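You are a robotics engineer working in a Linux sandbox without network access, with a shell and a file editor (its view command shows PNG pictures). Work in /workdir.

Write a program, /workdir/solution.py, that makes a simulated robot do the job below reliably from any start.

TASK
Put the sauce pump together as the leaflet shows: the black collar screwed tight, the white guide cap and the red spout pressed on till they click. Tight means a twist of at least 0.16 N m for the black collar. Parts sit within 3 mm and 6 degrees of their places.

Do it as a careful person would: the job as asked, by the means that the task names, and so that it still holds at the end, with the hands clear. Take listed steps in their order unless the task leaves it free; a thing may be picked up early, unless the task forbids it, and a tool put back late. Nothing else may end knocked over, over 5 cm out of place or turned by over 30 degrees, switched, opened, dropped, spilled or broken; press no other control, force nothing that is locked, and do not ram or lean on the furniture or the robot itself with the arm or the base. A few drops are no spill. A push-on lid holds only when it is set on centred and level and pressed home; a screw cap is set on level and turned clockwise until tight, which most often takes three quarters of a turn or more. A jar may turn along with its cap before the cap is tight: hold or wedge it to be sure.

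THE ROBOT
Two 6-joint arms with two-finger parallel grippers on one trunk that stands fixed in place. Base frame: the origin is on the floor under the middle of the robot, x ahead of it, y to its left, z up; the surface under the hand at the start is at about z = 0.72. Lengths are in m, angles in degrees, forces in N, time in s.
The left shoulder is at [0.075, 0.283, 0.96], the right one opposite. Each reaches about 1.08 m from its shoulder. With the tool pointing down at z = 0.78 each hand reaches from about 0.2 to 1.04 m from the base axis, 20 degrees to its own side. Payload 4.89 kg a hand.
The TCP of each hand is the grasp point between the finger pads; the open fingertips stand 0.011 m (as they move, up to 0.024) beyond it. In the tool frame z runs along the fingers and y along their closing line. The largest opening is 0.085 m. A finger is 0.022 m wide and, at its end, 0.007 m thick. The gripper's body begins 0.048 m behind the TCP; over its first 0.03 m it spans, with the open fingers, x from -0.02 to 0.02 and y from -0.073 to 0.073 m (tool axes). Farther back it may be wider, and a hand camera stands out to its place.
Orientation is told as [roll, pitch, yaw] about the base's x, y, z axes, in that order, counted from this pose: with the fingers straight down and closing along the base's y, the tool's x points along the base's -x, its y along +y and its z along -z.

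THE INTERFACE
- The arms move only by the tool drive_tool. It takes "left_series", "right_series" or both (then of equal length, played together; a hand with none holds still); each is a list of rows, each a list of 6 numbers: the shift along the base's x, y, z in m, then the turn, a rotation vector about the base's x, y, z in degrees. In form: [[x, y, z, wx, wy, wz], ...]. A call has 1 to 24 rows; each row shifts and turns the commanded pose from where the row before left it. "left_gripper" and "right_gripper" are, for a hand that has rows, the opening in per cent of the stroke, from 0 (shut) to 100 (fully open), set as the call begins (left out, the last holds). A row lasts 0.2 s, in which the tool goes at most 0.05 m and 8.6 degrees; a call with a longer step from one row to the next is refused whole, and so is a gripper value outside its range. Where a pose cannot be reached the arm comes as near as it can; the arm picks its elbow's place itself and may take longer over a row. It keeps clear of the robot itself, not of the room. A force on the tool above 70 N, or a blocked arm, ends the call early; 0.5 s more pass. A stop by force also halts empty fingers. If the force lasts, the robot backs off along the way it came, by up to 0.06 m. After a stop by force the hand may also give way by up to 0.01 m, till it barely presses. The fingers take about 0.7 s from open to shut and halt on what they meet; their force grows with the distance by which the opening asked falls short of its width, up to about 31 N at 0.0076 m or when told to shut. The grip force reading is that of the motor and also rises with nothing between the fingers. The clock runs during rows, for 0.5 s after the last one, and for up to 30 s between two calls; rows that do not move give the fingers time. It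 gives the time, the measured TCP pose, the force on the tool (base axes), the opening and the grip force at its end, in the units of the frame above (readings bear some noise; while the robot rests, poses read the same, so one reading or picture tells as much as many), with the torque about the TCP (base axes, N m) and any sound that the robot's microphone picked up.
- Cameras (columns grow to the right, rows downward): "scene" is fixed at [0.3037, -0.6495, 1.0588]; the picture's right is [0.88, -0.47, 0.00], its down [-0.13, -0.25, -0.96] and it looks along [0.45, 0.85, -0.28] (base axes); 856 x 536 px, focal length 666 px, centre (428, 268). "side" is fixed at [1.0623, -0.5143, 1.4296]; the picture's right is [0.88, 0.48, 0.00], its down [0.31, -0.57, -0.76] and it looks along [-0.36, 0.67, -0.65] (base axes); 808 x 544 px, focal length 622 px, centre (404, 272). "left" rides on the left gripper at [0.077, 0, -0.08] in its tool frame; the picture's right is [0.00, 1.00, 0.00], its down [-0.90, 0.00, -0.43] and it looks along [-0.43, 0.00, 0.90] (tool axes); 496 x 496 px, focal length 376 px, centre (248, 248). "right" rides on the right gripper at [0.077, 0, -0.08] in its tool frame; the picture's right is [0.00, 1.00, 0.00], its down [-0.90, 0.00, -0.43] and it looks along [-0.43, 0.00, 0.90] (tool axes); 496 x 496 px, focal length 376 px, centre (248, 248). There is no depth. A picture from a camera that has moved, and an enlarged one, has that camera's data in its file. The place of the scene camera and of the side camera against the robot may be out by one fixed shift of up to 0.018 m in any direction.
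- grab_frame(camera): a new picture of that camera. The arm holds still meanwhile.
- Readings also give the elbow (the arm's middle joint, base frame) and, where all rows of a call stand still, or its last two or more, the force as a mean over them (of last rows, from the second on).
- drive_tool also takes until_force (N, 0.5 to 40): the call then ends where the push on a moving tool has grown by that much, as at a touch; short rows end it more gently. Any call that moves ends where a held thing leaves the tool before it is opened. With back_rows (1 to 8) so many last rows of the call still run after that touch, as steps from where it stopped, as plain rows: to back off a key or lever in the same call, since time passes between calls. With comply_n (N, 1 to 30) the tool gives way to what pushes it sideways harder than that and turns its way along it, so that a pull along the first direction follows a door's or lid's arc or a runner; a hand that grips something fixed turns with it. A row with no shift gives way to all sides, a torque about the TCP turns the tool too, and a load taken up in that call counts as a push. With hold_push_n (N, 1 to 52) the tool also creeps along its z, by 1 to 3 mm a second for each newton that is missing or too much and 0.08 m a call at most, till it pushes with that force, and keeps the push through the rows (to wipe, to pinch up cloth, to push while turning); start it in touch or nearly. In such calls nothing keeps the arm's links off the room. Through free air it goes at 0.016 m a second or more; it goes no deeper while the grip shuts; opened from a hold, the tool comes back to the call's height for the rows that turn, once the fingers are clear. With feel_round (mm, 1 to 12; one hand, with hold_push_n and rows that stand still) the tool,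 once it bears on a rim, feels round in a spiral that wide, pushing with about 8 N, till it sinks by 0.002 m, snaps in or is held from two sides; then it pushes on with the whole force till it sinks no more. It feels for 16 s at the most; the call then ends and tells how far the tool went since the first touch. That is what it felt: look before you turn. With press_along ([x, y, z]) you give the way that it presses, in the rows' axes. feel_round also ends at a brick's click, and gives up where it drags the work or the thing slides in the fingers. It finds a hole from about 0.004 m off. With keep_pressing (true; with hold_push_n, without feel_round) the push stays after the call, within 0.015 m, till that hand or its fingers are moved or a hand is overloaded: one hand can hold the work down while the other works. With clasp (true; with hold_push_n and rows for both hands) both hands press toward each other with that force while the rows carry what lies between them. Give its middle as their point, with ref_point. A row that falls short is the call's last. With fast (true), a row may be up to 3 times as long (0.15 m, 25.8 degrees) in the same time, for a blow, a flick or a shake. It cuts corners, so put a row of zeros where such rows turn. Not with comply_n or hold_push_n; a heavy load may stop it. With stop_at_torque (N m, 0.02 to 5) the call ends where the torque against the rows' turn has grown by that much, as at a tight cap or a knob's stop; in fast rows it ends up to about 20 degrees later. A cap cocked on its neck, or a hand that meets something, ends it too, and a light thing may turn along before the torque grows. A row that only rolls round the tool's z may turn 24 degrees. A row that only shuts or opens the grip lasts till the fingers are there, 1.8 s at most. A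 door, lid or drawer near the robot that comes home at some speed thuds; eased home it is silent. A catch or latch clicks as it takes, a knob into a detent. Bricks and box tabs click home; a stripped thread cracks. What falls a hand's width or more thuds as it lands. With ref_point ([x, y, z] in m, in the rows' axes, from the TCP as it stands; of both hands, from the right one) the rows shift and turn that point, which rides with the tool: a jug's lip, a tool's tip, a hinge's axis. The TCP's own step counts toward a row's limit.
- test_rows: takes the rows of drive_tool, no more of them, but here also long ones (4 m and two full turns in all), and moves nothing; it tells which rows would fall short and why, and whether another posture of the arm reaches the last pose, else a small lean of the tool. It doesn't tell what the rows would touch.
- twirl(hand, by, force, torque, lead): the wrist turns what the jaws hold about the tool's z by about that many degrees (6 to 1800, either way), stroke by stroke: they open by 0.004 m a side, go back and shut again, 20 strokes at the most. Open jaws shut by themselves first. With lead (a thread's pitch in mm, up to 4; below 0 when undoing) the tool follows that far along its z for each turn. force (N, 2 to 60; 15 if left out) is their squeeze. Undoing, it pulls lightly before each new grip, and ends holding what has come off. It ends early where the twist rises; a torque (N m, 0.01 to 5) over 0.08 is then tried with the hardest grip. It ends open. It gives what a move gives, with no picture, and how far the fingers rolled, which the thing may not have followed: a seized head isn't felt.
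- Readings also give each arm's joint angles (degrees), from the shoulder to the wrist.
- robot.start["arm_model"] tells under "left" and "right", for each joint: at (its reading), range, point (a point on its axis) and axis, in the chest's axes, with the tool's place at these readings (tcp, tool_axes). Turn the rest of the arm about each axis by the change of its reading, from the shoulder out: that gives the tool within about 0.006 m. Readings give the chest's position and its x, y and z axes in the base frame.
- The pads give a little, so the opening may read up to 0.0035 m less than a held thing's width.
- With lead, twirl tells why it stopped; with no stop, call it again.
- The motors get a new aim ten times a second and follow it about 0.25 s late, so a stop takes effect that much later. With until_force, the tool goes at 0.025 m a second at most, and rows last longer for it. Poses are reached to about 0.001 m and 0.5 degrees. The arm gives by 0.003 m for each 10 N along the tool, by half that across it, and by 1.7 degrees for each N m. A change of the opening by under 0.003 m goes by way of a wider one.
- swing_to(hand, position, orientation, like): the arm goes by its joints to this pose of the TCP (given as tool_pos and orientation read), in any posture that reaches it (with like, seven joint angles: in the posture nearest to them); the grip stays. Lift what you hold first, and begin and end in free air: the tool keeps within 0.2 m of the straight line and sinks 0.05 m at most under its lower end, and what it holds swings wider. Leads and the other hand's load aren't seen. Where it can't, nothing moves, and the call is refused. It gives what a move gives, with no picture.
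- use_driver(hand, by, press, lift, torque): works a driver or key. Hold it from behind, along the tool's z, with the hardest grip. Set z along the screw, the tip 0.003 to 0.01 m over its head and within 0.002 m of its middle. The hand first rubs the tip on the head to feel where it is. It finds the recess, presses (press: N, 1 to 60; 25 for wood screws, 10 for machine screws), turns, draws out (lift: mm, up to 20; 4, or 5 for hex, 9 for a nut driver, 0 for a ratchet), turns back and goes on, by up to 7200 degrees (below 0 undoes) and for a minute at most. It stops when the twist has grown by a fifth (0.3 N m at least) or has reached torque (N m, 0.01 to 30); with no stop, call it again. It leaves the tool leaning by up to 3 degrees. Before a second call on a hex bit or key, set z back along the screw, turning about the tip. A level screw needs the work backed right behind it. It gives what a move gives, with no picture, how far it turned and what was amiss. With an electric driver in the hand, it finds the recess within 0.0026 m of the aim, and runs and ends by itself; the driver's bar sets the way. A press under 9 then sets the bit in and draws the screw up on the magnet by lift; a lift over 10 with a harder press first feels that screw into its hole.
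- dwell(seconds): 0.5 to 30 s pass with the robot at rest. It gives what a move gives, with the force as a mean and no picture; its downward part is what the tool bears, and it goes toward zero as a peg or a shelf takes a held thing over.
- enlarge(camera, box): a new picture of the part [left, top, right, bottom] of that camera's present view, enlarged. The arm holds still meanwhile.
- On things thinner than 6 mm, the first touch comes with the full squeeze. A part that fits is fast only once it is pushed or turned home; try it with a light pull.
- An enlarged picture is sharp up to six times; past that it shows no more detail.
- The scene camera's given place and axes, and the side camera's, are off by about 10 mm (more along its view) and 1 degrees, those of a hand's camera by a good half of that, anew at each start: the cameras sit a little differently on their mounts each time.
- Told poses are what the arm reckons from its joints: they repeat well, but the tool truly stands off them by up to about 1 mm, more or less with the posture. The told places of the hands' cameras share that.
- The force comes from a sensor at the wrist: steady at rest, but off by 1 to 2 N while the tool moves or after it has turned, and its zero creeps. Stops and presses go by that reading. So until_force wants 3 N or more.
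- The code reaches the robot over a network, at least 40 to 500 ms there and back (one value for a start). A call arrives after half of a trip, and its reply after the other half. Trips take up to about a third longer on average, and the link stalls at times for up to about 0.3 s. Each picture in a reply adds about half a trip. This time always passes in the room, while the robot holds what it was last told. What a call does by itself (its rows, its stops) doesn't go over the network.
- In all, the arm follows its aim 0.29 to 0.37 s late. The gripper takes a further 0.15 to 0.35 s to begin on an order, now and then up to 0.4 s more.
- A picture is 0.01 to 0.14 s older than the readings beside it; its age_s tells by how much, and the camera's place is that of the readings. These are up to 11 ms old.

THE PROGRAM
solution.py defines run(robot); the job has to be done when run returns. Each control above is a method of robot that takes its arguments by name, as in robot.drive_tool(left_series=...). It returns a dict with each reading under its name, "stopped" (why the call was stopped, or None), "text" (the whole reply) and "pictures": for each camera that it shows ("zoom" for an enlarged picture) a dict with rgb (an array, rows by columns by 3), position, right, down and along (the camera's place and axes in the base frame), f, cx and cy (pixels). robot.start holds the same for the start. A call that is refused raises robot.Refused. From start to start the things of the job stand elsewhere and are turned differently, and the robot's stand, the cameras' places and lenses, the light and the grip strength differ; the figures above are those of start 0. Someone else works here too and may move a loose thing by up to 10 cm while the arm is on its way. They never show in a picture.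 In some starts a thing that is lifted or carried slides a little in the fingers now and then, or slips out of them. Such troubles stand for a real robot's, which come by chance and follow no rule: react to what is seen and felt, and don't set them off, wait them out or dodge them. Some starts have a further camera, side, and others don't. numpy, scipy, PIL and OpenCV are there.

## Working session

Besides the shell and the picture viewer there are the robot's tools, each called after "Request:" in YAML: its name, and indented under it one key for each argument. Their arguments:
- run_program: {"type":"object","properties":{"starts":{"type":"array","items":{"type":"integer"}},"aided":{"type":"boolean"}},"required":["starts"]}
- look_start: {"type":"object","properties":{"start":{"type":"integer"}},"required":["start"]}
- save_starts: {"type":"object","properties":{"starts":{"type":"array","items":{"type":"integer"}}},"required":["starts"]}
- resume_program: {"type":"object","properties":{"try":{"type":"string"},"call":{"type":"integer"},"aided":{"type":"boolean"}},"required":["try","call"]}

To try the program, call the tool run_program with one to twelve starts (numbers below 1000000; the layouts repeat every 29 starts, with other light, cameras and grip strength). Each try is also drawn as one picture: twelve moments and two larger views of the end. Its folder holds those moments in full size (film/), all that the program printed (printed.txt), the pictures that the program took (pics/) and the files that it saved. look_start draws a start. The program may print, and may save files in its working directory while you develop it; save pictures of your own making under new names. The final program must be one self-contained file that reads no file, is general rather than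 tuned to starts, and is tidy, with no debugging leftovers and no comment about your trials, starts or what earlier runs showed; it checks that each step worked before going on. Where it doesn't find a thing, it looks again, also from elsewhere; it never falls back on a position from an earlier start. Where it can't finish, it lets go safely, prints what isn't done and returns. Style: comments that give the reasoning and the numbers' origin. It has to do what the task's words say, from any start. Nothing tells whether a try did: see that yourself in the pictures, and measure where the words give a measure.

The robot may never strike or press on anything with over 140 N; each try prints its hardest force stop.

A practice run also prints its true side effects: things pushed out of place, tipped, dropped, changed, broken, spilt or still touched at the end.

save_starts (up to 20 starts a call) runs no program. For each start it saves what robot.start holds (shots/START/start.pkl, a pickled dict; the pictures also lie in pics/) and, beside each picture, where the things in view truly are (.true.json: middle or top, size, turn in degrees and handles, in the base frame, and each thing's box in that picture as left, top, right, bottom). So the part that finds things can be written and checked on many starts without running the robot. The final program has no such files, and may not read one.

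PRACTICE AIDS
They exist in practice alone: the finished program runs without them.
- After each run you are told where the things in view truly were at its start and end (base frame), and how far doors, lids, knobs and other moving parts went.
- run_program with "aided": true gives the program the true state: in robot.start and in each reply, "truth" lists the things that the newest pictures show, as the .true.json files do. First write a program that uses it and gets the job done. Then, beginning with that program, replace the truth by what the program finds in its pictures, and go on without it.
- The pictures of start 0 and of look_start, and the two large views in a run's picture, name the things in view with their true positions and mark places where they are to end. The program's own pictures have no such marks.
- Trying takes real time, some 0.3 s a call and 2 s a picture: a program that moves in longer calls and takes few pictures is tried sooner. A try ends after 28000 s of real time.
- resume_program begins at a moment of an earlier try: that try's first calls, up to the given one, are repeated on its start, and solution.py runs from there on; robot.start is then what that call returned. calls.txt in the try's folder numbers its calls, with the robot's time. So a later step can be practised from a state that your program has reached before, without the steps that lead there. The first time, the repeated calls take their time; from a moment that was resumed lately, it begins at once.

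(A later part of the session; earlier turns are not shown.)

```bash
cd /workdir; cat tmp/devrun.py tmp/devdrop_tail.py; cat tmp/build.py; cat tmp/t15.py; cat tmp/dev.py | head -80
```

```text
# ======== logging harness
BORE=False
LOG=open('log.txt','w');TRUTH={};COUNT=[0];ROBOT=[None]
import builtins,traceback
def log(*a): builtins.print('#%d t%.0f'%(ROBOT[0].n,ROBOT[0].t),*a,file=LOG,flush=True)
def print(*a): builtins.print('#%d t%.0f'%(ROBOT[0].n,ROBOT[0].t),*a);log('PRINT',*a)
class Logged:
    def __init__(s,robot): s.robot=robot;s.start=robot.start;s.Refused=robot.Refused;s.n=0;s.t=0;ROBOT[0]=s
    def __getattr__(s,k):
        f=getattr(s.robot,k)
        def call(**a):
            if s.t>2600: raise SystemError('time')
            r=f(**a);s.n+=1;s.t=r.get('t',s.t)
            if r.get('pictures'):
                for t in r.get('truth') or []: TRUTH[NAMES.get(t['name'],t['name'])]=dict(t,n=s.n)
            if k in('drive_tool','twirl','dwell'):
                h='right' if 'right_series' in a or a.get('hand')=='right' else 'left'
                extra={x:y for x,y in r.items() if not x.startswith(('left_','right_','chest','left joints','right joints')) and x not in('t','text','truth','pictures') and not x.startswith('stopped in') and y}
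                opt={x:(round(y,1) if isinstance(y,float) else y) for x,y in a.items() if not x.endswith('series')}
                log('   ',k[:5],h[0],len(a.get(h+'_series',[])),opt or '',r[h+'_tool_pos'],'F',r[h+'_ft_force'],'T',r[h+'_torque'],'o',r[h+'_opening'],{x:(y[:y.find(';')][-40:] if x=='stopped' and 'was asked' in y else y) for x,y in extra.items()} or '')
            return r
        return call
def wrapfit(f):
    def fit(self,name,pose,views,freedom,span,*a,**k):
        caller=[c for c in [x.name for x in traceback.extract_stack()][::-1] if c not in('measure','look_at','fit')][0]
        t0=time.process_time();p,share=f(self,name,pose,views,freedom,span,*a,**k);COUNT[0]+=1;tr=TRUTH.get(name);err=''
        if tr and tr['n']==self.robot.n:
            off={'pot':(.04,0,.0525),'spout':(.049,0,.0135)}.get(name,SHAPES[name].middle)
            err='ERR %s tilt %.0f true %s'%(((apply(p,off)-tr['centre'])*1e3).round(1),angle_between(p[:3,2],UP),tr['tilt'])
            if name in('pot','spout','lid'): err+=' yaw %.1f'%wrap(bearing(p[:3,0])-tr['yaw'],90)
        log('FIT f%03d %s %s share %.2f moved'%(COUNT[0],caller,name,share),(difference(pose,p)*[1e3,1e3,1e3,1,1,1]).round(1),'at',(p[:3,3]*1000).round(1),err,'%.1fs'%(time.process_time()-t0))
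        if views:
            ims=[cv2.resize(draw(v,[(SHAPES[name],p)],self.things(name)),(496,496)) for v in views]
            cv2.imwrite('f%03d_%s.jpg'%(COUNT[0],name),np.hstack(ims))
            pickle.dump(dict(name=name,pose=pose,found=p,share=share,freedom=freedom,span=span,truth=tr,poses=self.poses,loads=[(a.load,a.pose@a.held) for a in self.arms if a.load],
                views=[dict(tool=v.tool,pose=v.pose,f=v.f,centre=v.centre,rgb=cv2.imencode('.jpg',v.rgb,[1,95])[1],opening=v.opening) for v in views]),open('f%03d.pkl'%COUNT[0],'wb'))
        return p,share
    return fit
import sys
Job.fit=wrapfit(Job.fit)
def wraplook(f):
    def look(self,*a,**k):
        v=f(self,*a,**k);v.opening=self.opening;return v
    return look
Arm.look=wraplook(Arm.look)
def traced(name):
    f=getattr(Job,name)
    def g(self,*a,**k):
        if name=='fit_part': save(self,a[0]+str(self.robot.n))
        if name=='fit_part' and a[0] in('ball','spring') and a[0] not in self.lookouts and BORE:
            self.lookouts[a[0]]=self.lookouts['collar'];keep=dict(self.poses);log('EMPTY BORE');self.check(a[0]);self.poses=keep;del self.lookouts[a[0]]
        t0=time.process_time();r=f(self,*a,**k)
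        if name=='plan':
            if sys._getframe(1).f_code.co_name=='fetch': log('PLAN',a[0],r and (r.arm.hand,'cost %.1f lean %.0f'%(r.cost,angle_between(-r.tool[:3,2],self.poses[a[0]][:3,2])),r.opening,r.direct),'%.1fs'%(time.process_time()-t0))
        elif name=='survey':
            log('SURVEY %.0fs'%(time.process_time()-t0),{n:(None if n not in self.poses else ((apply(self.poses[n],{'pot':(.04,0,.0525),'spout':(.049,0,.0135)}.get(n,SHAPES[n].middle))-TRUTH[n]['centre'])*1e3).round().astype(int).tolist() if n in TRUTH else self.poses[n][:3,3].round(3).tolist()) for n in SHAPES if n!='leaflet'})
        elif name=='calibrate': log('CAL',[round(x.mount_share,2) for x in self.arms])
        elif name=='fit_part': log('DONE',a[0])
        elif name=='lower': log('LOWER',a[0].load,r,'rest %.1f'%((self.height(a[0].pose@a[0].held)-a[2])*1e3))
        elif name=='check': log('CHECK',a[0],r)
        else: log(name.upper(),*[x for x in a if isinstance(x,str)])
        return r
    setattr(Job,name,g)
for n in('plan','survey','calibrate','fit_part','set_down','drag','lower','check'): traced(n)
def save(job,tag):
    pickle.dump(dict(n=job.robot.n,model=MODEL,arms=[{k:v for k,v in vars(a).items() if k not in('robot','kinematics')} for a in job.arms],job={**{k:v for k,v in vars(job).items() if k not in('robot','arms')},'fixtures':[(getattr(s.solids[0],'half',None),s.solids[0].at,p) for s,p in job.fixtures],'lookouts':{n:(job.arms.index(a),p) for n,(a,p) in job.lookouts.items()}}),open('state_'+tag+'.pkl','wb'))
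def run(robot):
    global MODEL
    robot=Logged(robot);state=globals().get('STATE')
    if state:
        MODEL=state['model'];robot.n=state['n'];robot.start={**MODEL,**robot.dwell(seconds=.5)}
    else: MODEL={k:robot.start[k] for k in('arm_model','chest axes','chest position')}
    job=Job(robot)
    if state:
        vars(job).update(state['job']);job.prepare=lambda:None;job.fixtures=[(SMOKER if h is None else Shape([Box(-h,h,at)]),p) for h,at,p in job.fixtures];job.lookouts={n:(job.arms[a],p) for n,(a,p) in job.lookouts.items()}
        for a,d in zip(job.arms,state['arms']): vars(a).update(d)
    try: job.work()
    except Exception as e: traceback.print_exc(file=LOG);print('CRASH',repr(e)[:100])

# ======== practice drops
import zlib
DROP=dict(rng=None,plan=None,last=None)
def wrapfollow(f):
    def follow(self,poses,opening=None,**options):
        if DROP['rng'] is None:
            DROP['rng']=rng=np.random.default_rng(zlib.crc32(self.robot.start['pictures']['scene']['rgb'].tobytes()) if 'scene' in self.robot.start.get('pictures',{}) else 1)
            DROP['plan']={} if globals().get('STATE') else {n:('carry' if rng.random()<.7 else 'lower') for n in rng.choice(list(STEPS),NDROP,replace=False)}
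            log('DROPS',DROP['plan'])
        rng=DROP['rng'];name=self.load;caller=sys._getframe(1).f_code.co_name
        if name and DROP['plan'].get(name)=={'go':'carry','lower':'lower'}.get(caller,0):
            del DROP['plan'][name];k=int(rng.integers(1,len(poses)) if caller=='go' else rng.integers(1,12)) if len(poses)>1 else 1
            f(self,poses[:k],opening,**options);self.load=None;self.heard=''
            f(self,poses[k:k+3] or [self.aim],STEPS[name].width+.008);self.robot.dwell(seconds=1)
            DROP['last']=name;log('DROPPED',name,caller,k,len(poses),'from',(self.pose@self.held)[:3,3].round(3))
            raise Trouble(f'the {name} was let fall')
        return f(self,poses,opening,**options)
    return follow
Arm.follow=wrapfollow(Arm.follow)
def wrapsurvey(f):
    def survey(self):
        f(self);n=DROP['last']
        if n and n not in self.fitted:
            t=TRUTH.get(n);rel=None if t is None else apply(inverse(self.poses['pot']),t['centre']).round(3)
            log('LANDED',n,t and (t['centre'],'tilt',t['tilt'],'seen at',t['n'],'rel pot',rel.tolist()),'found',n in self.poses and (apply(self.poses[n],SHAPES[n].middle).round(3).tolist(),round(angle_between(self.poses[n][:3,2],UP))))
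            DROP['count']=DROP.get('count',0)+1 if DROP.get('who')==n else 1;DROP['who']=n
            if DROP['count']>=3: raise SystemError('gave up on '+n)
    return survey
Job.survey=wrapsurvey(Job.survey)
NDROP=5
import sys,glob,base64
s=''.join(open(f).read() for f in sorted(glob.glob('/workdir/src/*.py')))
if len(sys.argv)>1:
    s+=open('/workdir/tmp/devkit.py').read()
    if len(sys.argv)>2: s+='\nimport base64\nSTATE=pickle.loads(base64.b64decode(%r))\n'%base64.b64encode(open(sys.argv[2],'rb').read()).decode()
    s+=open(sys.argv[1]).read()
open('/workdir/solution.py','w').write(s);compile(s,'solution.py','exec')
import sys
sys.argv=sys.argv[:1]
exec(open('tmp/tp.py').read())
def restore(path,s):
    st=pickle.load(open(path,'rb'));job=fake(s)
    vars(job).update(st['job']);job.fixtures=[(SMOKER if h is None else Shape([Box(-h,h,at)]),p) for h,at,p in job.fixtures];job.lookouts={n:(job.arms[a],p) for n,(a,p) in job.lookouts.items()}
    for a,d in zip(job.arms,st['arms']): vars(a).update({k:v for k,v in d.items()})
    return job
import glob,pickle,sys,time
for f in sorted(glob.glob('/workdir/src/*.py')): exec(compile(open(f).read(),f,'exec'))
sys.path.insert(0,'/workdir/tmp')
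from mont import mont
np.set_printoptions(precision=2,suppress=True,linewidth=170)
def load(s):
    D=pickle.load(open(f'/workdir/data/s{s}.pkl','rb'))
    for v in D['views']: v['pic']['rgb']=cv2.imdecode(v['pic']['rgb'],1)
    return D
def draw(view,things,up=1,pix=4,others=()):
    im=cv2.resize(np.ascontiguousarray(view.rgb[...,::-1]),None,fx=up,fy=up,interpolation=cv2.INTER_CUBIC)
    for shape,pose in things:
        p,n=view.outline(shape,pose,pix,[o for o in others if o[0] is not shape])
        for u in view.project(apply(pose,p)):
            cv2.circle(im,tuple(int(round((x*up-0.5)*16)) for x in u),12,(255,0,255),-1,cv2.LINE_AA,4)
    return im
def fit_dims(make,P,free,inst,sig=0.001,reach=0.001,rounds=3,verbose=True):
    """inst: list of dict(views,pose,freedom,expected,others)"""
    P=dict(P);P0=dict(P)
    for it in range(rounds):
        sh=make(P);shs=[make({**P,k:P[k]+1e-7}) for k in free]
        H=np.eye(len(free))/sig**2;g=np.array([P0[k]-P[k] for k in free])/sig**2;shares=[]
        for I in inst:
            I['pose'],I['share']=fit_pose(sh,I['pose'],I['views'],I['freedom'],reach,I.get('others',()),I['expected']);pose=I['pose'];shares.append(I['share'])
            J=[];r=[];w=[]
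            for v in I['views']:
                pitch=4/v.scale(apply(pose,sh.middle));eye=apply(inverse(pose),v.eye)
                p,t=sh.edges(eye,pitch);pp=[s.edges(eye,pitch)[0] for s in shs]
                if any(len(x)!=len(p) for x in pp) or not len(p): continue
                uv=v.project(apply(pose,p));n=unit(v.project(apply(pose,p+1e-4*t))-uv)[:,::-1]*[1,-1]
                ok=v.sees(apply(pose,p),I.get('others',()));px=max(1.8,reach*(0.8 if it<rounds-1 else .4)*v.scale(apply(pose,sh.middle)))
                o,c=v.find_edges(uv,n,px)
                J.append(np.c_[np.array([np.sum((v.project(apply(pose,x))-uv)*n,1)/1e-7 for x in pp]).T,np.array([np.sum((v.project(apply(nudged(pose,s),p))-uv)*n,1)/1e-6 for s in np.eye(6)*1e-6]).T]);r.append(o);w.append(c*ok/(1+(o/px*1.5)**2)**2/9)
            if not J: continue
            J,r,w=np.vstack(J),np.concatenate(r),np.concatenate(w);k=len(free)
            A=J.T@(J*w[:,None]);b=J.T@(r*w);st=1/np.maximum(np.r_[I['freedom'][:3],np.radians(I['freedom'][3:])],1e-7)**2
            gap=inverse(pose)@I['expected'];A[k:,k:]+=np.diag(st);b[k:]+=st*np.r_[gap[:3,3],Rotation.from_matrix(gap[:3,:3]).as_rotvec()]
            S=A[:k,k:]@np.linalg.inv(A[k:,k:]);H+=A[:k,:k]-S@A[k:,:k];g+=b[:k]-S@b[k:]
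        d=np.linalg.solve(H,g)
        for k,x in zip(free,d): P[k]+=x
        if verbose and it in(0,rounds-2,rounds-1): print(it,{k:round(P[k]*1000,2) for k in free},'share %.2f min %.2f'%(np.median(shares),min(shares)))
    return P
import os
if os.path.exists('/workdir/data/mounts.pkl'): MOUNTS=pickle.load(open('/workdir/data/mounts.pkl','rb'))
FING=[(Shape([Box((-.013,s*.042,-.06),(.013,s*.07,.0115)) for s in(-1,1)]),np.eye(4))]
def views(D,s,kind):
    return [View(v['pic'],MOUNTS[s,v['hand']],fingers(.085)) for v in D['views'] if v['kind']==kind]
_draw0=draw
exec(open('/workdir/tmp/devkit.py').read());draw=_draw0
import json
def runview(path,mount,opening=None):
    j=json.load(open(path[:-4]+'.json'));j['rgb']=cv2.imread(path)[...,::-1].copy()
    return View(j,mount,fingers(opening) if opening else [])
def loadfit(path):
    F=pickle.load(open(path,'rb'));V=[]
    for d in F['views']:
        mount=inverse(d['tool'])@d['pose'];nom=d['tool']@MOUNT
        v=View(dict(right=nom[:3,0],down=nom[:3,1],along=nom[:3,2],position=nom[:3,3],rgb=cv2.imdecode(d['rgb'],1),f=d['f'],cx=d['centre'][0],cy=d['centre'][1]),mount,fingers(d['opening']));v.mount=mount;V.append(v)
    F['views']=V;F['others']=[(SHAPES[n],p) for n,p in list(F['poses'].items())+F['loads'] if n!=F['name']]
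    return F
def centre(n,p): return apply(p,{'pot':(.04,0,.0525),'spout':(.049,0,.0135)}.get(n,SHAPES[n].middle))
```

```bash
cd /workdir; ls runs/024_start48 | head -30; grep -v "^ *drive\|^FIT" runs/024_start48/log.txt | cut -c1-220 | head -120
```

```text
calls.txt
f001.pkl
f001_lid.jpg
f002.pkl
f002_lid.jpg
f003.pkl
f003_lid.jpg
f004.pkl
f004_lid.jpg
f005.pkl
f005_lid.jpg
f006.pkl
f006_lid.jpg
f007.pkl
f007_lid.jpg
f008.pkl
f008_lid.jpg
f009.pkl
f009_pot.jpg
f010.pkl
f010_lid.jpg
f011.pkl
f011_barrel.jpg
f012.pkl
f012_barrel.jpg
f013.pkl
f013_barrel.jpg
f014.pkl
f014_barrel.jpg
f015.pkl
#4 t0 CAL [0.98, 0.94]
#4 t0 DROPS {np.str_('collar'): 'lower', np.str_('lid'): 'carry', np.str_('ring'): 'carry', np.str_('spring'): 'lower', np.str_('spout'): 'carry'}
#5 t9     drive r 9  [0.4199, -0.4198, 1.0994] F [0.1, 0.0, -0.1] T [0.02, 0.01, 0.01] o 0.0851 
#6 t12     drive l 7 {'left_gripper': 100.0} [0.5204, 0.3605, 1.1202] F [1.1, 2.0, 0.9] T [-0.25, 0.12, 0.04] o 0.0851 
#8 t15     drive l 9 {'left_gripper': 100.0} [0.66, 0.1594, 1.0998] F [-0.3, 0.1, -0.7] T [-0.02, -0.03, 0.01] o 0.0851 
#10 t18     drive l 10 {'left_gripper': 100.0} [0.7998, 0.4203, 1.0999] F [0.2, -0.2, -0.2] T [0.02, 0.02, 0.0] o 0.0851 
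#12 t23     drive l 19 {'left_gripper': 100.0} [0.94, 0.4603, 1.081] F [-4.6, -1.9, -5.7] T [0.15, -1.08, 0.12] o 0.0851 
#14 t29     drive l 24 {'left_gripper': 100.0} [0.9414, 0.2856, 1.0828] F [2.2, -0.7, 2.2] T [0.06, 0.48, 0.03] o 0.0851 
#15 t33     drive l 19 {'left_gripper': 100.0} [0.9207, 0.1595, 1.0821] F [4.8, 2.1, 5.4] T [-0.06, 1.06, -0.25] o 0.0851 
#17 t39     drive l 22  [0.4199, 0.4202, 1.0994] F [0.8, 0.2, -0.3] T [-0.02, 0.1, 0.01] o 0.0851 
#18 t43     drive r 14 {'right_gripper': 100.0} [0.3998, 0.0007, 1.1196] F [0.9, -0.8, -0.5] T [0.14, 0.09, -0.05] o 0.0851 
#20 t46     drive r 9 {'right_gripper': 100.0} [0.4998, -0.22, 1.0997] F [0.7, -0.5, -0.7] T [0.1, 0.13, -0.02] o 0.0851 
#22 t49     drive r 10 {'right_gripper': 100.0} [0.7802, -0.1798, 1.0995] F [0.4, 0.0, -0.1] T [-0.01, 0.07, 0.02] o 0.0851 
#24 t54     drive r 22 {'right_gripper': 100.0} [0.7012, -0.0807, 1.0992] F [-0.8, -0.5, -4.2] T [0.12, -0.46, -0.14] o 0.0851 
#25 t54 SURVEY 51s {'parts board': [0, 0, 0], 'lid board': [1, 1, 0], 'pot': [0, 0, 0], 'lid': [0, 0, 1], 'barrel': [1, 1, 1], 'collar': [0, 1, 0], 'ball': [0, 1, 0], 'spring': [1, -1, 2], 'piston': [1, 1, 0], 'cap': [0,
#26 t90     drive r 24  [0.4471, -0.411, 1.1085] F [-0.5, 0.3, -0.5] T [-0.04, -0.09, 0.01] o 0.0851 
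#27 t92     drive r 3  [0.4208, -0.421, 1.0998] F [0.3, 0.0, 0.2] T [0.02, 0.08, 0.01] o 0.0851 
#28 t96     drive l 14 {'left_gripper': 100.0} [0.8213, 0.3566, 0.8993] F [-1.8, -1.7, -2.6] T [0.17, -0.35, 0.09] o 0.0851 
#30 t100     drive l 16 {'left_gripper': 100.0} [0.8195, 0.3389, 0.8991] F [2.9, 1.6, 2.7] T [-0.2, 0.53, -0.08] o 0.0851 
#31 t100 FIT f001 inspect lid share 0.87 moved [-0.5 -0.3 -0.1 -0.   0.3  0.2] at [867.5 343.  728.1] ERR [-0.5  0.   0.6] tilt 0 true 0 yaw 0.1 1.1s
#31 t100 FIT f002 inspect lid share 0.87 moved [-0.   0.   0.1  0.   0.   0. ] at [867.5 343.  728.1] ERR [-0.5  0.   0.6] tilt 0 true 0 yaw 0.1 1.0s
#31 t100 PLAN lid ('left', 'cost 0.8 lean 0', 0.058, True) 0.3s
#32 t104     drive l 3 {'left_gripper': 68.2} [0.8673, 0.3435, 0.8229] F [1.9, 2.0, 1.3] T [-0.27, 0.27, -0.02] o 0.0585 
#33 t104 FIT f003 pick lid share 0.85 moved [ 0.2  0.2 -0.8  0.  -0.  -0.1] at [867.7 343.3 727.3] ERR [-0.3  0.3 -0.2] tilt 0 true 0 yaw 0.0 0.5s
#34 t106     drive l 1  [0.8671, 0.3437, 0.8071] F [1.7, 1.4, 1.8] T [-0.16, 0.24, -0.01] o 0.0585 
#35 t109     drive l 9 {'until_force': 5} [0.8677, 0.3436, 0.7623] F [0.5, 0.1, -0.4] T [-0.01, 0.08, 0.01] o 0.0585 
#36 t111     drive l 1 {'left_gripper': 40.0} [0.8677, 0.3436, 0.7625] F [0.7, 0.2, -0.2] T [0.02, 0.14, 0.03] o 0.0422 
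#37 t113     drive l 3  [0.8674, 0.3436, 0.7822] F [-0.1, 0.6, -3.2] T [-0.08, -0.02, -0.03] o 0.0422 
#38 t116     drive l 7  [0.7608, 0.2267, 0.9176] F [0.3, 0.7, -3.1] T [-0.08, 0.06, -0.01] o 0.0422 
#39 t117     drive l 3 {'left_gripper': 58.8} [0.6593, 0.1622, 0.9176] F [0.1, 0.5, -0.6] T [-0.05, 0.03, -0.02] o 0.0503 {'heard': 'thud'}
#40 t119     dwell l 0 {'seconds': 1} [0.6596, 0.1622, 0.9175] F [0.6, 0.8, -0.7] T [-0.1, 0.09, -0.01] o 0.0503 {'heard': 'thud'}
#40 t119 DROPPED lid go 7 13 from [0.66 0.16 0.88]
#40 t119 PRINT lid: the lid was let fall
#41 t120     drive l 1 {'left_gripper': 68.6} [0.6596, 0.1622, 0.9175] F [0.4, 1.2, -0.5] T [-0.15, 0.07, 0.0] o 0.0585 
#42 t122     drive l 6  [0.6591, 0.1623, 1.0002] F [0.0, 0.5, -0.1] T [-0.06, 0.0, -0.03] o 0.0585 
#43 t125     drive l 10 {'left_gripper': 100.0} [0.4904, 0.3874, 1.1201] F [-0.5, 0.6, -1.5] T [-0.07, -0.04, 0.01] o 0.0851 
#45 t128     drive l 9 {'left_gripper': 100.0} [0.6303, 0.1871, 1.1008] F [-1.8, -0.9, -2.8] T [0.09, -0.24, 0.02] o 0.0851 
#47 t132     drive l 10 {'left_gripper': 100.0} [0.7709, 0.4476, 1.0999] F [-1.7, -1.1, -2.2] T [0.15, -0.23, 0.01] o 0.0851 
#49 t136     drive l 19 {'left_gripper': 100.0} [0.9119, 0.4877, 1.0809] F [-5.8, -3.3, -7.5] T [0.31, -1.36, 0.24] o 0.0851 
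#51 t142     drive l 24 {'left_gripper': 100.0} [0.9134, 0.3197, 1.0832] F [0.4, -2.2, 0.1] T [0.19, 0.09, 0.18] o 0.0851 
#52 t147     drive l 19 {'left_gripper': 100.0} [0.8912, 0.1869, 1.0816] F [3.1, 0.5, 3.7] T [0.05, 0.73, -0.09] o 0.0851 
#54 t153     drive l 22  [0.42, 0.4196, 1.1016] F [-1.7, -1.4, -2.2] T [0.19, -0.23, 0.01] o 0.0851 
#55 t156     drive r 14 {'right_gripper': 100.0} [0.3712, 0.0266, 1.1189] F [1.2, -0.9, -1.2] T [0.11, 0.15, -0.06] o 0.0851 
#57 t159     drive r 9 {'right_gripper': 100.0} [0.4707, -0.1937, 1.1] F [0.6, 0.0, -0.6] T [0.04, 0.11, 0.0] o 0.0851 
#59 t163     drive r 10 {'right_gripper': 100.0} [0.7511, -0.1533, 1.0999] F [-0.5, 0.4, -0.6] T [-0.05, -0.07, 0.0] o 0.0851 
#61 t168     drive r 22 {'right_gripper': 100.0} [0.67, -0.0526, 1.1001] F [-0.9, -0.3, -4.0] T [0.09, -0.44, -0.15] o 0.0851 
#62 t168 SURVEY 27s {'parts board': [0, 0, 0], 'lid board': [0, 1, 0], 'pot': [1, 0, 0], 'lid': [1, 1, 0], 'barrel': [1, 1, 1], 'collar': [1, 1, -1], 'ball': [0, 1, 0], 'spring': [1, 1, 2], 'piston': [1, 1, 0], 'cap': [0
#62 t168 LANDED lid ([0.733, 0.22, 0.741], 'tilt', 4, 'seen at', 62, 'rel pot', [0.035, 0.129, 0.021]) found ([0.734, 0.221, 0.741], 4)
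#63 t200     drive r 24  [0.4491, -0.4057, 1.1096] F [0.4, 0.0, -0.6] T [0.01, 0.04, -0.01] o 0.0851 
#64 t201     drive r 4  [0.4193, -0.4195, 1.1003] F [0.5, 0.4, 0.1] T [-0.03, 0.08, 0.02] o 0.0851 
#65 t205     drive l 13 {'left_gripper': 100.0} [0.6224, 0.1452, 0.9127] F [0.0, 1.1, -0.1] T [-0.14, 0.01, 0.0] o 0.0851 
#66 t205 FIT f004 check lid share 0.34 moved [ 2.5  0.4 -3.   0.  -0.1 -0.1] at [624.5 145.6 813.4] ERR [-108.5  -74.4   86.9] tilt 0 true 4 yaw -1.1 0.8s
#66 t205 FIT f005 check lid share 0.36 moved [ -4.3 -12.2  -1.6   0.1  -0.   -0. ] at [617.7 133.  822.8] ERR [-115.3  -87.    96.3] tilt 0 true 4 yaw -1.1 0.8s
#66 t205 CHECK lid False
#67 t211     drive l 10 {'left_gripper': 100.0} [0.777, 0.1981, 0.8979] F [1.6, 3.9, 0.8] T [-0.5, 0.16, 0.11] o 0.0851 
#69 t214     drive l 6 {'left_gripper': 100.0} [0.6894, 0.2228, 0.8999] F [1.4, 0.7, 1.5] T [-0.05, 0.28, -0.04] o 0.0851 
#70 t214 FIT f006 inspect lid share 0.82 moved [-0.6 -0.3  0.6 -0.1  0.2 -0.1] at [734.  221.2 726.7] ERR [0.3 0.5 0.1] tilt 4 true 4 yaw -0.0 1.2s
#70 t214 PLAN lid ('left', 'cost 0.8 lean 0', 0.058, True) 0.4s
#71 t217     drive l 4 {'left_gripper': 68.2} [0.7296, 0.2165, 0.8224] F [1.8, 2.5, 2.0] T [-0.34, 0.28, -0.03] o 0.0585 
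#72 t217 FIT f007 pick lid share 0.85 moved [-0.3  0.1 -0.5  0.   0.   0. ] at [733.7 221.3 726.1] ERR [ 0.   0.6 -0.4] tilt 4 true 4 yaw -0.0 0.5s
#73 t219     drive l 1  [0.7298, 0.2174, 0.8065] F [2.0, 2.8, 1.6] T [-0.37, 0.3, -0.04] o 0.0585 
#74 t222     drive l 10 {'until_force': 5} [0.7322, 0.2188, 0.7618] F [-0.3, -0.3, -0.1] T [0.04, -0.05, 0.01] o 0.0585 
#75 t224     drive l 1 {'left_gripper': 40.0} [0.732, 0.2188, 0.7612] F [0.3, -0.5, 0.0] T [0.03, -0.1, 0.02] o 0.0403 
#76 t226     drive l 3  [0.7316, 0.2192, 0.7819] F [0.1, -0.1, -3.1] T [0.03, 0.03, 0.01] o 0.0403 
#77 t230     drive l 10  [0.6208, 0.1591, 0.9155] F [0.1, 0.1, -3.0] T [0.01, 0.02, 0.0] o 0.0403 
#78 t230 FIT f008 measure_load lid share 0.80 moved [-0.3  0.1 -0.6  0.3 -0.  -0.2] at [620.4 159.9 879.7] ERR [-0.6  0.9 -0.8] tilt 0 true 0 yaw 0.0 0.7s
#79 t230 FIT f009 measure_pump pot share 0.90 moved [-0.8  0.1  0.   0.  -0.  -0.1] at [621.2 145.4 720. ] ERR [0.3 0.  0.5] tilt 0 true 0 yaw -0.1 0.7s
#80 t233     drive l 1  [0.6217, 0.145, 0.9155] F [0.0, -0.1, -2.7] T [0.02, 0.0, -0.01] o 0.0403 
#81 t238     drive l 24 {'until_force': 6} [0.6218, 0.1451, 0.8566] F [0.1, -0.3, -2.8] T [0.04, 0.01, 0.02] o 0.0403 
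#82 t241     drive l 9 {'until_force': 6} [0.6213, 0.1448, 0.8519] F [0.2, 0.3, -2.6] T [-0.05, 0.02, 0.0] o 0.0403 {'stopped': 'the tool changed by as much as was asked'}
#82 t241 LOWER lid True rest -0.3
#83 t242     drive l 1 {'left_gripper': 61.2} [0.6214, 0.1448, 0.852] F [0.0, 0.2, -0.5] T [-0.03, 0.0, -0.02] o 0.0525 
#84 t244     drive l 5  [0.6214, 0.1449, 0.9115] F [0.0, -0.2, -0.5] T [0.03, 0.01, -0.04] o 0.0525 
#85 t244 FIT f010 check lid share 0.87 moved [ 0.3  0.3 -0.1  0.2 -0.   0.2] at [621.5 145.6 816.3] ERR [-0.5  0.6 -0.2] tilt 0 true 0 yaw 0.1 0.6s
#85 t244 CHECK lid True
#85 t244 DONE lid
#86 t248     drive l 8 {'left_gripper': 100.0} [0.8397, 0.1386, 0.9161] F [0.6, -2.1, 1.4] T [0.26, 0.22, 0.16] o 0.0851 
#88 t254     drive l 19 {'left_gripper': 100.0} [0.8703, 0.1332, 0.9291] F [-5.2, -5.8, -5.6] T [0.6, -0.91, 0.31] o 0.0851 
#89 t254 FIT f011 inspect barrel share 0.78 moved [-0.6 -0.1 -1.   0.2  0.2  0. ] at [905.7 117.7 727.8] ERR [ 0.5  0.6 -0.2] tilt 0 true 0 1.3s
#89 t254 FIT f012 inspect barrel share 0.78 moved [-0.  -0.  -0.1  0.  -0.   0. ] at [905.5 117.6 727.9] ERR [ 0.5  0.6 -0.1] tilt 0 true 0 1.1s
#89 t254 PLAN barrel ('left', 'cost 2.2 lean 15', 0.048, True) 0.6s
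#90 t259     drive l 1 {'left_gripper': 56.5} [0.8936, 0.1334, 0.9194] F [-5.1, -6.4, -5.5] T [0.61, -0.84, 0.36] o 0.0485 
#91 t259 FIT f013 pick barrel share 0.75 moved [ 0.1 -0.3 -0.4  0.  -0.   0. ] at [905.6 117.3 727.5] ERR [ 0.6  0.3 -0.5] tilt 0 true 0 0.5s
#92 t261     drive l 1  [0.8957, 0.1292, 0.9043] F [-4.8, -6.5, -4.9] T [0.63, -0.77, 0.35] o 0.0485 
#93 t264     drive l 10 {'until_force': 5} [0.9032, 0.1204, 0.86] F [-0.4, -0.3, 0.1] T [0.04, -0.05, 0.03] o 0.0485 
#94 t266     drive l 1 {'left_gripper': 28.2} [0.9032, 0.1205, 0.86] F [-0.1, -0.2, 0.3] T [0.02, 0.0, 0.01] o 0.0314 
#95 t267     drive l 3  [0.9033, 0.1203, 0.8798] F [0.3, -0.1, -0.7] T [0.01, 0.04, -0.02] o 0.0314 
#96 t272     drive l 13  [0.6218, 0.1496, 1.0334] F [-1.4, -2.4, -2.6] T [0.24, -0.17, 0.07] o 0.0314 
#97 t272 FIT f014 measure_load barrel share 0.70 moved [-0.  -0.5 -0.1 -0.1  0.   0. ] at [620.6 145.5 900.8] ERR [-0.2 -0.6 -0.2] tilt 0 true 0 0.8s
#98 t272 FIT f015 measure_pump lid share 0.86 moved [ 0.4 -1.1 -0.3  0.  -0.   0.2] at [621.6 144.2 816.1] ERR [-0.4 -0.8 -0.4] tilt 0 true 0 yaw 0.1 0.5s
#99 t275     drive l 1  [0.6227, 0.1481, 1.033] F [-2.1, -1.7, -2.7] T [0.12, -0.25, 0.1] o 0.0314 
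#100 t280     drive l 24 {'until_force': 6} [0.6227, 0.1483, 0.9739] F [0.2, -0.4, -0.1] T [0.07, 0.03, 0.0] o 0.0314 
#101 t286     drive l 24 {'until_force': 6} [0.6222, 0.1482, 0.9382] F [0.2, 0.5, -0.2] T [-0.05, 0.03, -0.01] o 0.0314 
#102 t292     drive l 24 {'until_force': 6} [0.6223, 0.1483, 0.8758] F [0.1, -0.2, 0.6] T [0.02, 0.0, -0.01] o 0.0314 {'stopped': 'the tool changed by as much as was asked'}
#102 t292 LOWER barrel True rest 0.0
#103 t293     drive l 1 {'left_gripper': 49.4} [0.6224, 0.1483, 0.8758] F [0.2, 0.1, 0.3] T [0.01, 0.04, -0.02] o 0.0414 
#104 t295     drive l 4  [0.6221, 0.1483, 0.9359] F [-0.2, -0.4, -0.3] T [0.04, -0.03, -0.02] o 0.0414 
#105 t295 FIT f016 check barrel share 0.67 moved [-0.  -0.   0.2 -0.1 -0.  -0. ] at [621.5 144.2 743.3] ERR [-0.5 -0.7 -0.7] tilt 0 true 0 0.8s
#105 t295 CHECK barrel True
#105 t295 DONE barrel
#106 t300     drive l 12 {'left_gripper': 100.0} [0.4709, -0.1586, 0.8412] F [-0.7, -0.1, -0.6] T [-0.01, -0.15, 0.0] o 0.0851 
#108 t303     drive l 9 {'left_gripper': 100.0} [0.498, -0.1952, 0.8408] F [-2.3, 0.1, -2.2] T [0.07, -0.26, -0.06] o 0.0851 
#109 t303 FIT f017 inspect collar share 0.77 moved [-0.7 -0.6  0.3 -0.2 -1.  -0. ] at [ 490.6 -172.7  727.8] ERR [-0.4  0.3 -0.2] tilt 0 true 0 1.2s
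#109 t303 FIT f018 inspect collar share 0.77 moved [-0.  -0.  -0.2  0.  -0.   0. ] at [ 490.6 -172.7  727.8] ERR [-0.4  0.3 -0.2] tilt 0 true 0 0.8s
#109 t303 PLAN collar ('left', 'cost 1.4 lean 0', 0.069, True) 0.3s
#110 t307     drive l 3 {'left_gripper': 81.2} [0.4902, -0.1725, 0.8107] F [-1.4, -0.5, -1.9] T [0.08, -0.24, -0.02] o 0.0692 
#111 t307 FIT f019 pick collar share 0.79 moved [-0.2  0.1 -0.4  0.  -0.   0. ] at [ 490.4 -172.6  727.4] ERR [-0.6  0.4 -0.6] tilt 0 true 0 0.5s
#112 t309     drive l 1  [0.4904, -0.1726, 0.7956] F [-1.5, -0.1, -1.7] T [0.03, -0.25, -0.01] o 0.0692 
#113 t312     drive l 10 {'until_force': 5} [0.4902, -0.1727, 0.7505] F [0.1, 0.2, -0.3] T [-0.02, 0.03, 0.02] o 0.0692 
#114 t314     drive l 1 {'left_gripper': 52.9} [0.4902, -0.1727, 0.7504] F [-0.1, 0.0, 0.2] T [0.0, -0.02, 0.01] o 0.054 
#115 t316     drive l 3  [0.49, -0.1724, 0.7705] F [0.1, 0.1, -0.6] T [-0.01, 0.03, -0.01] o 0.054 
#116 t320     drive l 13  [0.6078, 0.1381, 0.9476] F [0.0, -0.1, 0.0] T [0.0, -0.01, -0.01] o 0.054 
#117 t320 FIT f020 measure_load collar share 0.75 moved [ 0.2 -0.1  0.2 -0.1 -0.1  0. ] at [608.1 138.  924.8] ERR [ 0.1  0.1 -0.2] tilt 0 true 1 0.7s
#118 t320 FIT f021 measure_pump barrel share 0.65 moved [-0.2  0.2 -0.3  0.   0.   0. ] at [621.4 144.4 743.2] ERR [-0.6 -0.6 -0.8] tilt 0 true 0 0.8s
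#119 t323     drive l 1  [0.6216, 0.145, 0.9464] F [-0.1, 0.0, -0.1] T [-0.02, -0.02, 0.0] o 0.054 
#120 t324     drive l 4 {'until_force': 6} [0.6212, 0.1439, 0.9347] F [-0.1, 0.1, 0.1] T [-0.02, -0.03, -0.01] o 0.054 
#121 t326     drive l 3 {'left_gripper': 71.8} [0.621, 0.144, 0.9221] F [0.3, 0.1, 0.2] T [0.0, 0.04, 0.0] o 0.0607 
#122 t328     dwell l 0 {'seconds': 1} [0.621, 0.144, 0.9222] F [0.3, 0.1, 0.4] T [-0.01, 0.05, 0.0] o 0.0607 
#122 t328 DROPPED collar lower 4 50 from [0.62 0.14 0.9 ]
#122 t328 PRINT collar: the collar was let fall
```

```bash
cd /workdir; grep -n "SURVEY\|PRINT\|DROPPED\|LANDED\|DONE\|heard" runs/024_start48/log.txt | cut -c1-420 | sed 's/ F \[.*\] T \[.*\] o / o /'; ls runs/024_start48 | grep -v "^f[0-9]"; ls runs/024_start48/film
```

```text
15:#25 t54 SURVEY 51s {'parts board': [0, 0, 0], 'lid board': [1, 1, 0], 'pot': [0, 0, 0], 'lid': [0, 0, 1], 'barrel': [1, 1, 1], 'collar': [0, 1, 0], 'ball': [0, 1, 0], 'spring': [1, -1, 2], 'piston': [1, 1, 0], 'cap': [0, 1, 0], 'ring': [1, 0, 0], 'cup': [1, 0, -1], 'spout': [1, 1, 1]}
30:#39 t117     drive l 3 {'left_gripper': 58.8} [0.6593, 0.1622, 0.9176] o 0.0503 {'heard': 'thud'}
31:#40 t119     dwell l 0 {'seconds': 1} [0.6596, 0.1622, 0.9175] o 0.0503 {'heard': 'thud'}
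32:#40 t119 DROPPED lid go 7 13 from [0.66 0.16 0.88]
33:#40 t119 PRINT lid: the lid was let fall
47:#62 t168 SURVEY 27s {'parts board': [0, 0, 0], 'lid board': [0, 1, 0], 'pot': [1, 0, 0], 'lid': [1, 1, 0], 'barrel': [1, 1, 1], 'collar': [1, 1, -1], 'ball': [0, 1, 0], 'spring': [1, 1, 2], 'piston': [1, 1, 0], 'cap': [0, 1, 1], 'ring': [0, 0, 0], 'cup': None, 'spout': [1, 1, 1]}
48:#62 t168 LANDED lid ([0.733, 0.22, 0.741], 'tilt', 4, 'seen at', 62, 'rel pot', [0.035, 0.129, 0.021]) found ([0.734, 0.221, 0.741], 4)
76:#85 t244 DONE lid
100:#105 t295 DONE barrel
119:#122 t328 DROPPED collar lower 4 50 from [0.62 0.14 0.9 ]
120:#122 t328 PRINT collar: the collar was let fall
135:#145 t381 SURVEY 12s {'parts board': [0, 0, 0], 'lid board': [0, 1, 0], 'pot': [1, 1, 0], 'lid': [0, 2, 0], 'barrel': [0, 2, -1], 'collar': None, 'ball': [0, 1, 0], 'spring': [1, 0, 2], 'piston': [1, 1, 1], 'cap': [0, 1, 1], 'ring': [1, 0, 0], 'cup': None, 'spout': [1, 1, 2]}
136:#145 t381 LANDED collar ([0.622, 0.145, 0.853], 'tilt', 0, 'seen at', 145, 'rel pot', [0.001, -0.001, 0.133]) found False
176:#180 t575 DONE collar
195:#197 t605     drive l 1 {'left_gripper': 30.6} [0.6208, 0.1445, 0.8966] o 0.0263 {'heard': 'thud'}
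199:#200 t608 DONE ball
216:#216 t636     drive l 3 {'left_gripper': 37.1} [0.6211, 0.145, 0.9651] o 0.0314 {'heard': 'thud'}
218:#217 t637 DROPPED spring lower 7 55 from [0.62 0.14 0.89]
219:#217 t637 PRINT spring: the spring was let fall
233:#239 t688 SURVEY 24s {'parts board': [1, 0, 0], 'lid board': [0, 1, 0], 'pot': [1, 0, 1], 'lid': [1, 0, 0], 'barrel': [1, 1, 0], 'collar': [1, 0, 0], 'ball': [1, 1, 0], 'spring': [424, 467, -32], 'piston': [1, 1, 0], 'cap': [0, 1, 1], 'ring': [1, 0, 0], 'cup': None, 'spout': [1, 1, 1]}
234:#239 t688 LANDED spring ([0.622, 0.143, 0.794], 'tilt', 0, 'seen at', 239, 'rel pot', [0.001, -0.002, 0.074]) found ([1.046, 0.61, 0.762], 7)
240:#244 t722 DONE spring
264:#264 t769 DONE piston
284:#282 t816     drive l 13 {'until_force': 12} [0.6211, 0.1442, 0.8868] o 0.0389 {'stopped': 'the tool changed by as much as was asked', 'heard': 'snap'}
290:#285 t820 DONE cap
303:#296 t841 PRINT ring: the fingers missed the ring
317:#318 t893 SURVEY 9s {'parts board': [0, 0, 0], 'lid board': [0, 1, 0], 'pot': [1, -1, 0], 'lid': [1, 0, 0], 'barrel': [1, 1, -1], 'collar': [1, 0, 0], 'ball': [1, 1, 0], 'spring': [0, 2, -1], 'piston': [1, 1, 0], 'cap': [1, 1, -1], 'ring': [0, 1, 0], 'cup': None, 'spout': [1, 1, 2]}
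333:#333 t933     drive l 3 {'left_gripper': 37.6} [0.4229, -0.032, 0.9275] o 0.0314 {'heard': 'thud'}
335:#334 t935 DROPPED ring go 3 14 from [ 0.42 -0.03  0.9 ]
336:#334 t935 PRINT ring: the ring was let fall
350:#356 t986 SURVEY 11s {'parts board': [0, 0, 0], 'lid board': [0, 1, 0], 'pot': [1, 0, 0], 'lid': [1, 0, 0], 'barrel': [1, 1, -1], 'collar': [1, 0, 0], 'ball': [1, 1, 0], 'spring': [0, 2, -1], 'piston': [1, 1, 0], 'cap': [1, 1, -1], 'ring': [1, 0, 0], 'cup': None, 'spout': [1, 1, 1]}
351:#356 t986 LANDED ring ([0.374, -0.053, 0.735], 'tilt', 0, 'seen at', 356, 'rel pot', [-0.057, -0.312, 0.015]) found ([0.375, -0.053, 0.735], 0)
382:#380 t1054 DONE ring
383:#380 t1054 PRINT cup: the cup is nowhere to be seen
397:#402 t1104 SURVEY 13s {'parts board': [0, 0, 0], 'lid board': [0, 1, 0], 'pot': [1, 0, 0], 'lid': [1, 0, 0], 'barrel': [1, 1, -1], 'collar': [1, 0, 0], 'ball': [1, 1, 0], 'spring': [0, 2, -1], 'piston': [1, 1, 0], 'cap': [1, 1, -1], 'ring': [1, 1, 0], 'cup': None, 'spout': [1, 1, 2]}
398:#402 t1104 PRINT cup: the cup is nowhere to be seen
412:#424 t1167 SURVEY 12s {'parts board': [0, 0, 0], 'lid board': [0, 1, 0], 'pot': [1, 0, 0], 'lid': [1, 0, 0], 'barrel': [1, 1, -1], 'collar': [1, 0, 0], 'ball': [1, 1, 0], 'spring': [0, 2, -1], 'piston': [1, 1, 0], 'cap': [1, 1, -1], 'ring': [1, 1, 0], 'cup': None, 'spout': [1, 1, 2]}
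413:#424 t1167 PRINT cup: the cup is nowhere to be seen
425:#444 t1225 SURVEY 12s {'parts board': [0, 0, 0], 'lid board': [0, 1, 0], 'pot': [1, 0, 0], 'lid': [1, 0, 0], 'barrel': [1, 1, -1], 'collar': [1, 0, 0], 'ball': [1, 1, 0], 'spring': [0, 2, -1], 'piston': [1, 1, 0], 'cap': [1, 1, -1], 'ring': [1, 1, 0], 'cup': None, 'spout': [1, 1, 1]}
426:#444 t1225 PRINT cup: the cup is nowhere to be seen
440:#466 t1286 SURVEY 9s {'parts board': [0, 0, 0], 'lid board': [0, 1, 0], 'pot': [1, 0, 0], 'lid': [1, 0, 0], 'barrel': [1, 1, -1], 'collar': [1, 0, 0], 'ball': [1, 1, 0], 'spring': [0, 2, -1], 'piston': [1, 1, 0], 'cap': [1, 1, -1], 'ring': [1, 1, 0], 'cup': None, 'spout': [1, 1, 1]}
441:#466 t1286 PRINT cup: the cup is nowhere to be seen
453:#486 t1342 SURVEY 10s {'parts board': [0, 0, 0], 'lid board': [0, 1, 0], 'pot': [1, 0, 0], 'lid': [1, 0, 0], 'barrel': [1, 1, -1], 'collar': [1, 0, 0], 'ball': [1, 1, 0], 'spring': [0, 2, -1], 'piston': [1, 1, 0], 'cap': [1, 1, -1], 'ring': [1, 1, 0], 'cup': None, 'spout': [1, 1, 2]}
454:#486 t1342 PRINT cup: the cup is nowhere to be seen
457:#488 t1358 PRINT Not fitted: cup, spout
calls.txt
film
film.png
log.txt
pics
printed.txt
solution.py
state_ball180.pkl
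state_barrel85.pkl
state_cap264.pkl
state_collar105.pkl
state_collar145.pkl
state_cup380.pkl
state_cup402.pkl
state_cup424.pkl
state_cup444.pkl
state_cup466.pkl
state_cup486.pkl
state_lid25.pkl
state_lid62.pkl
state_piston244.pkl
state_ring285.pkl
state_ring318.pkl
state_ring356.pkl
state_spring200.pkl
state_spring239.pkl
00_0s.png
01_46s.png
02_101s.png
03_147s.png
04_211s.png
05_303s.png
06_375s.png
07_560s.png
08_717s.png
09_986s.png
10_1162s.png
11_1358s.png
```

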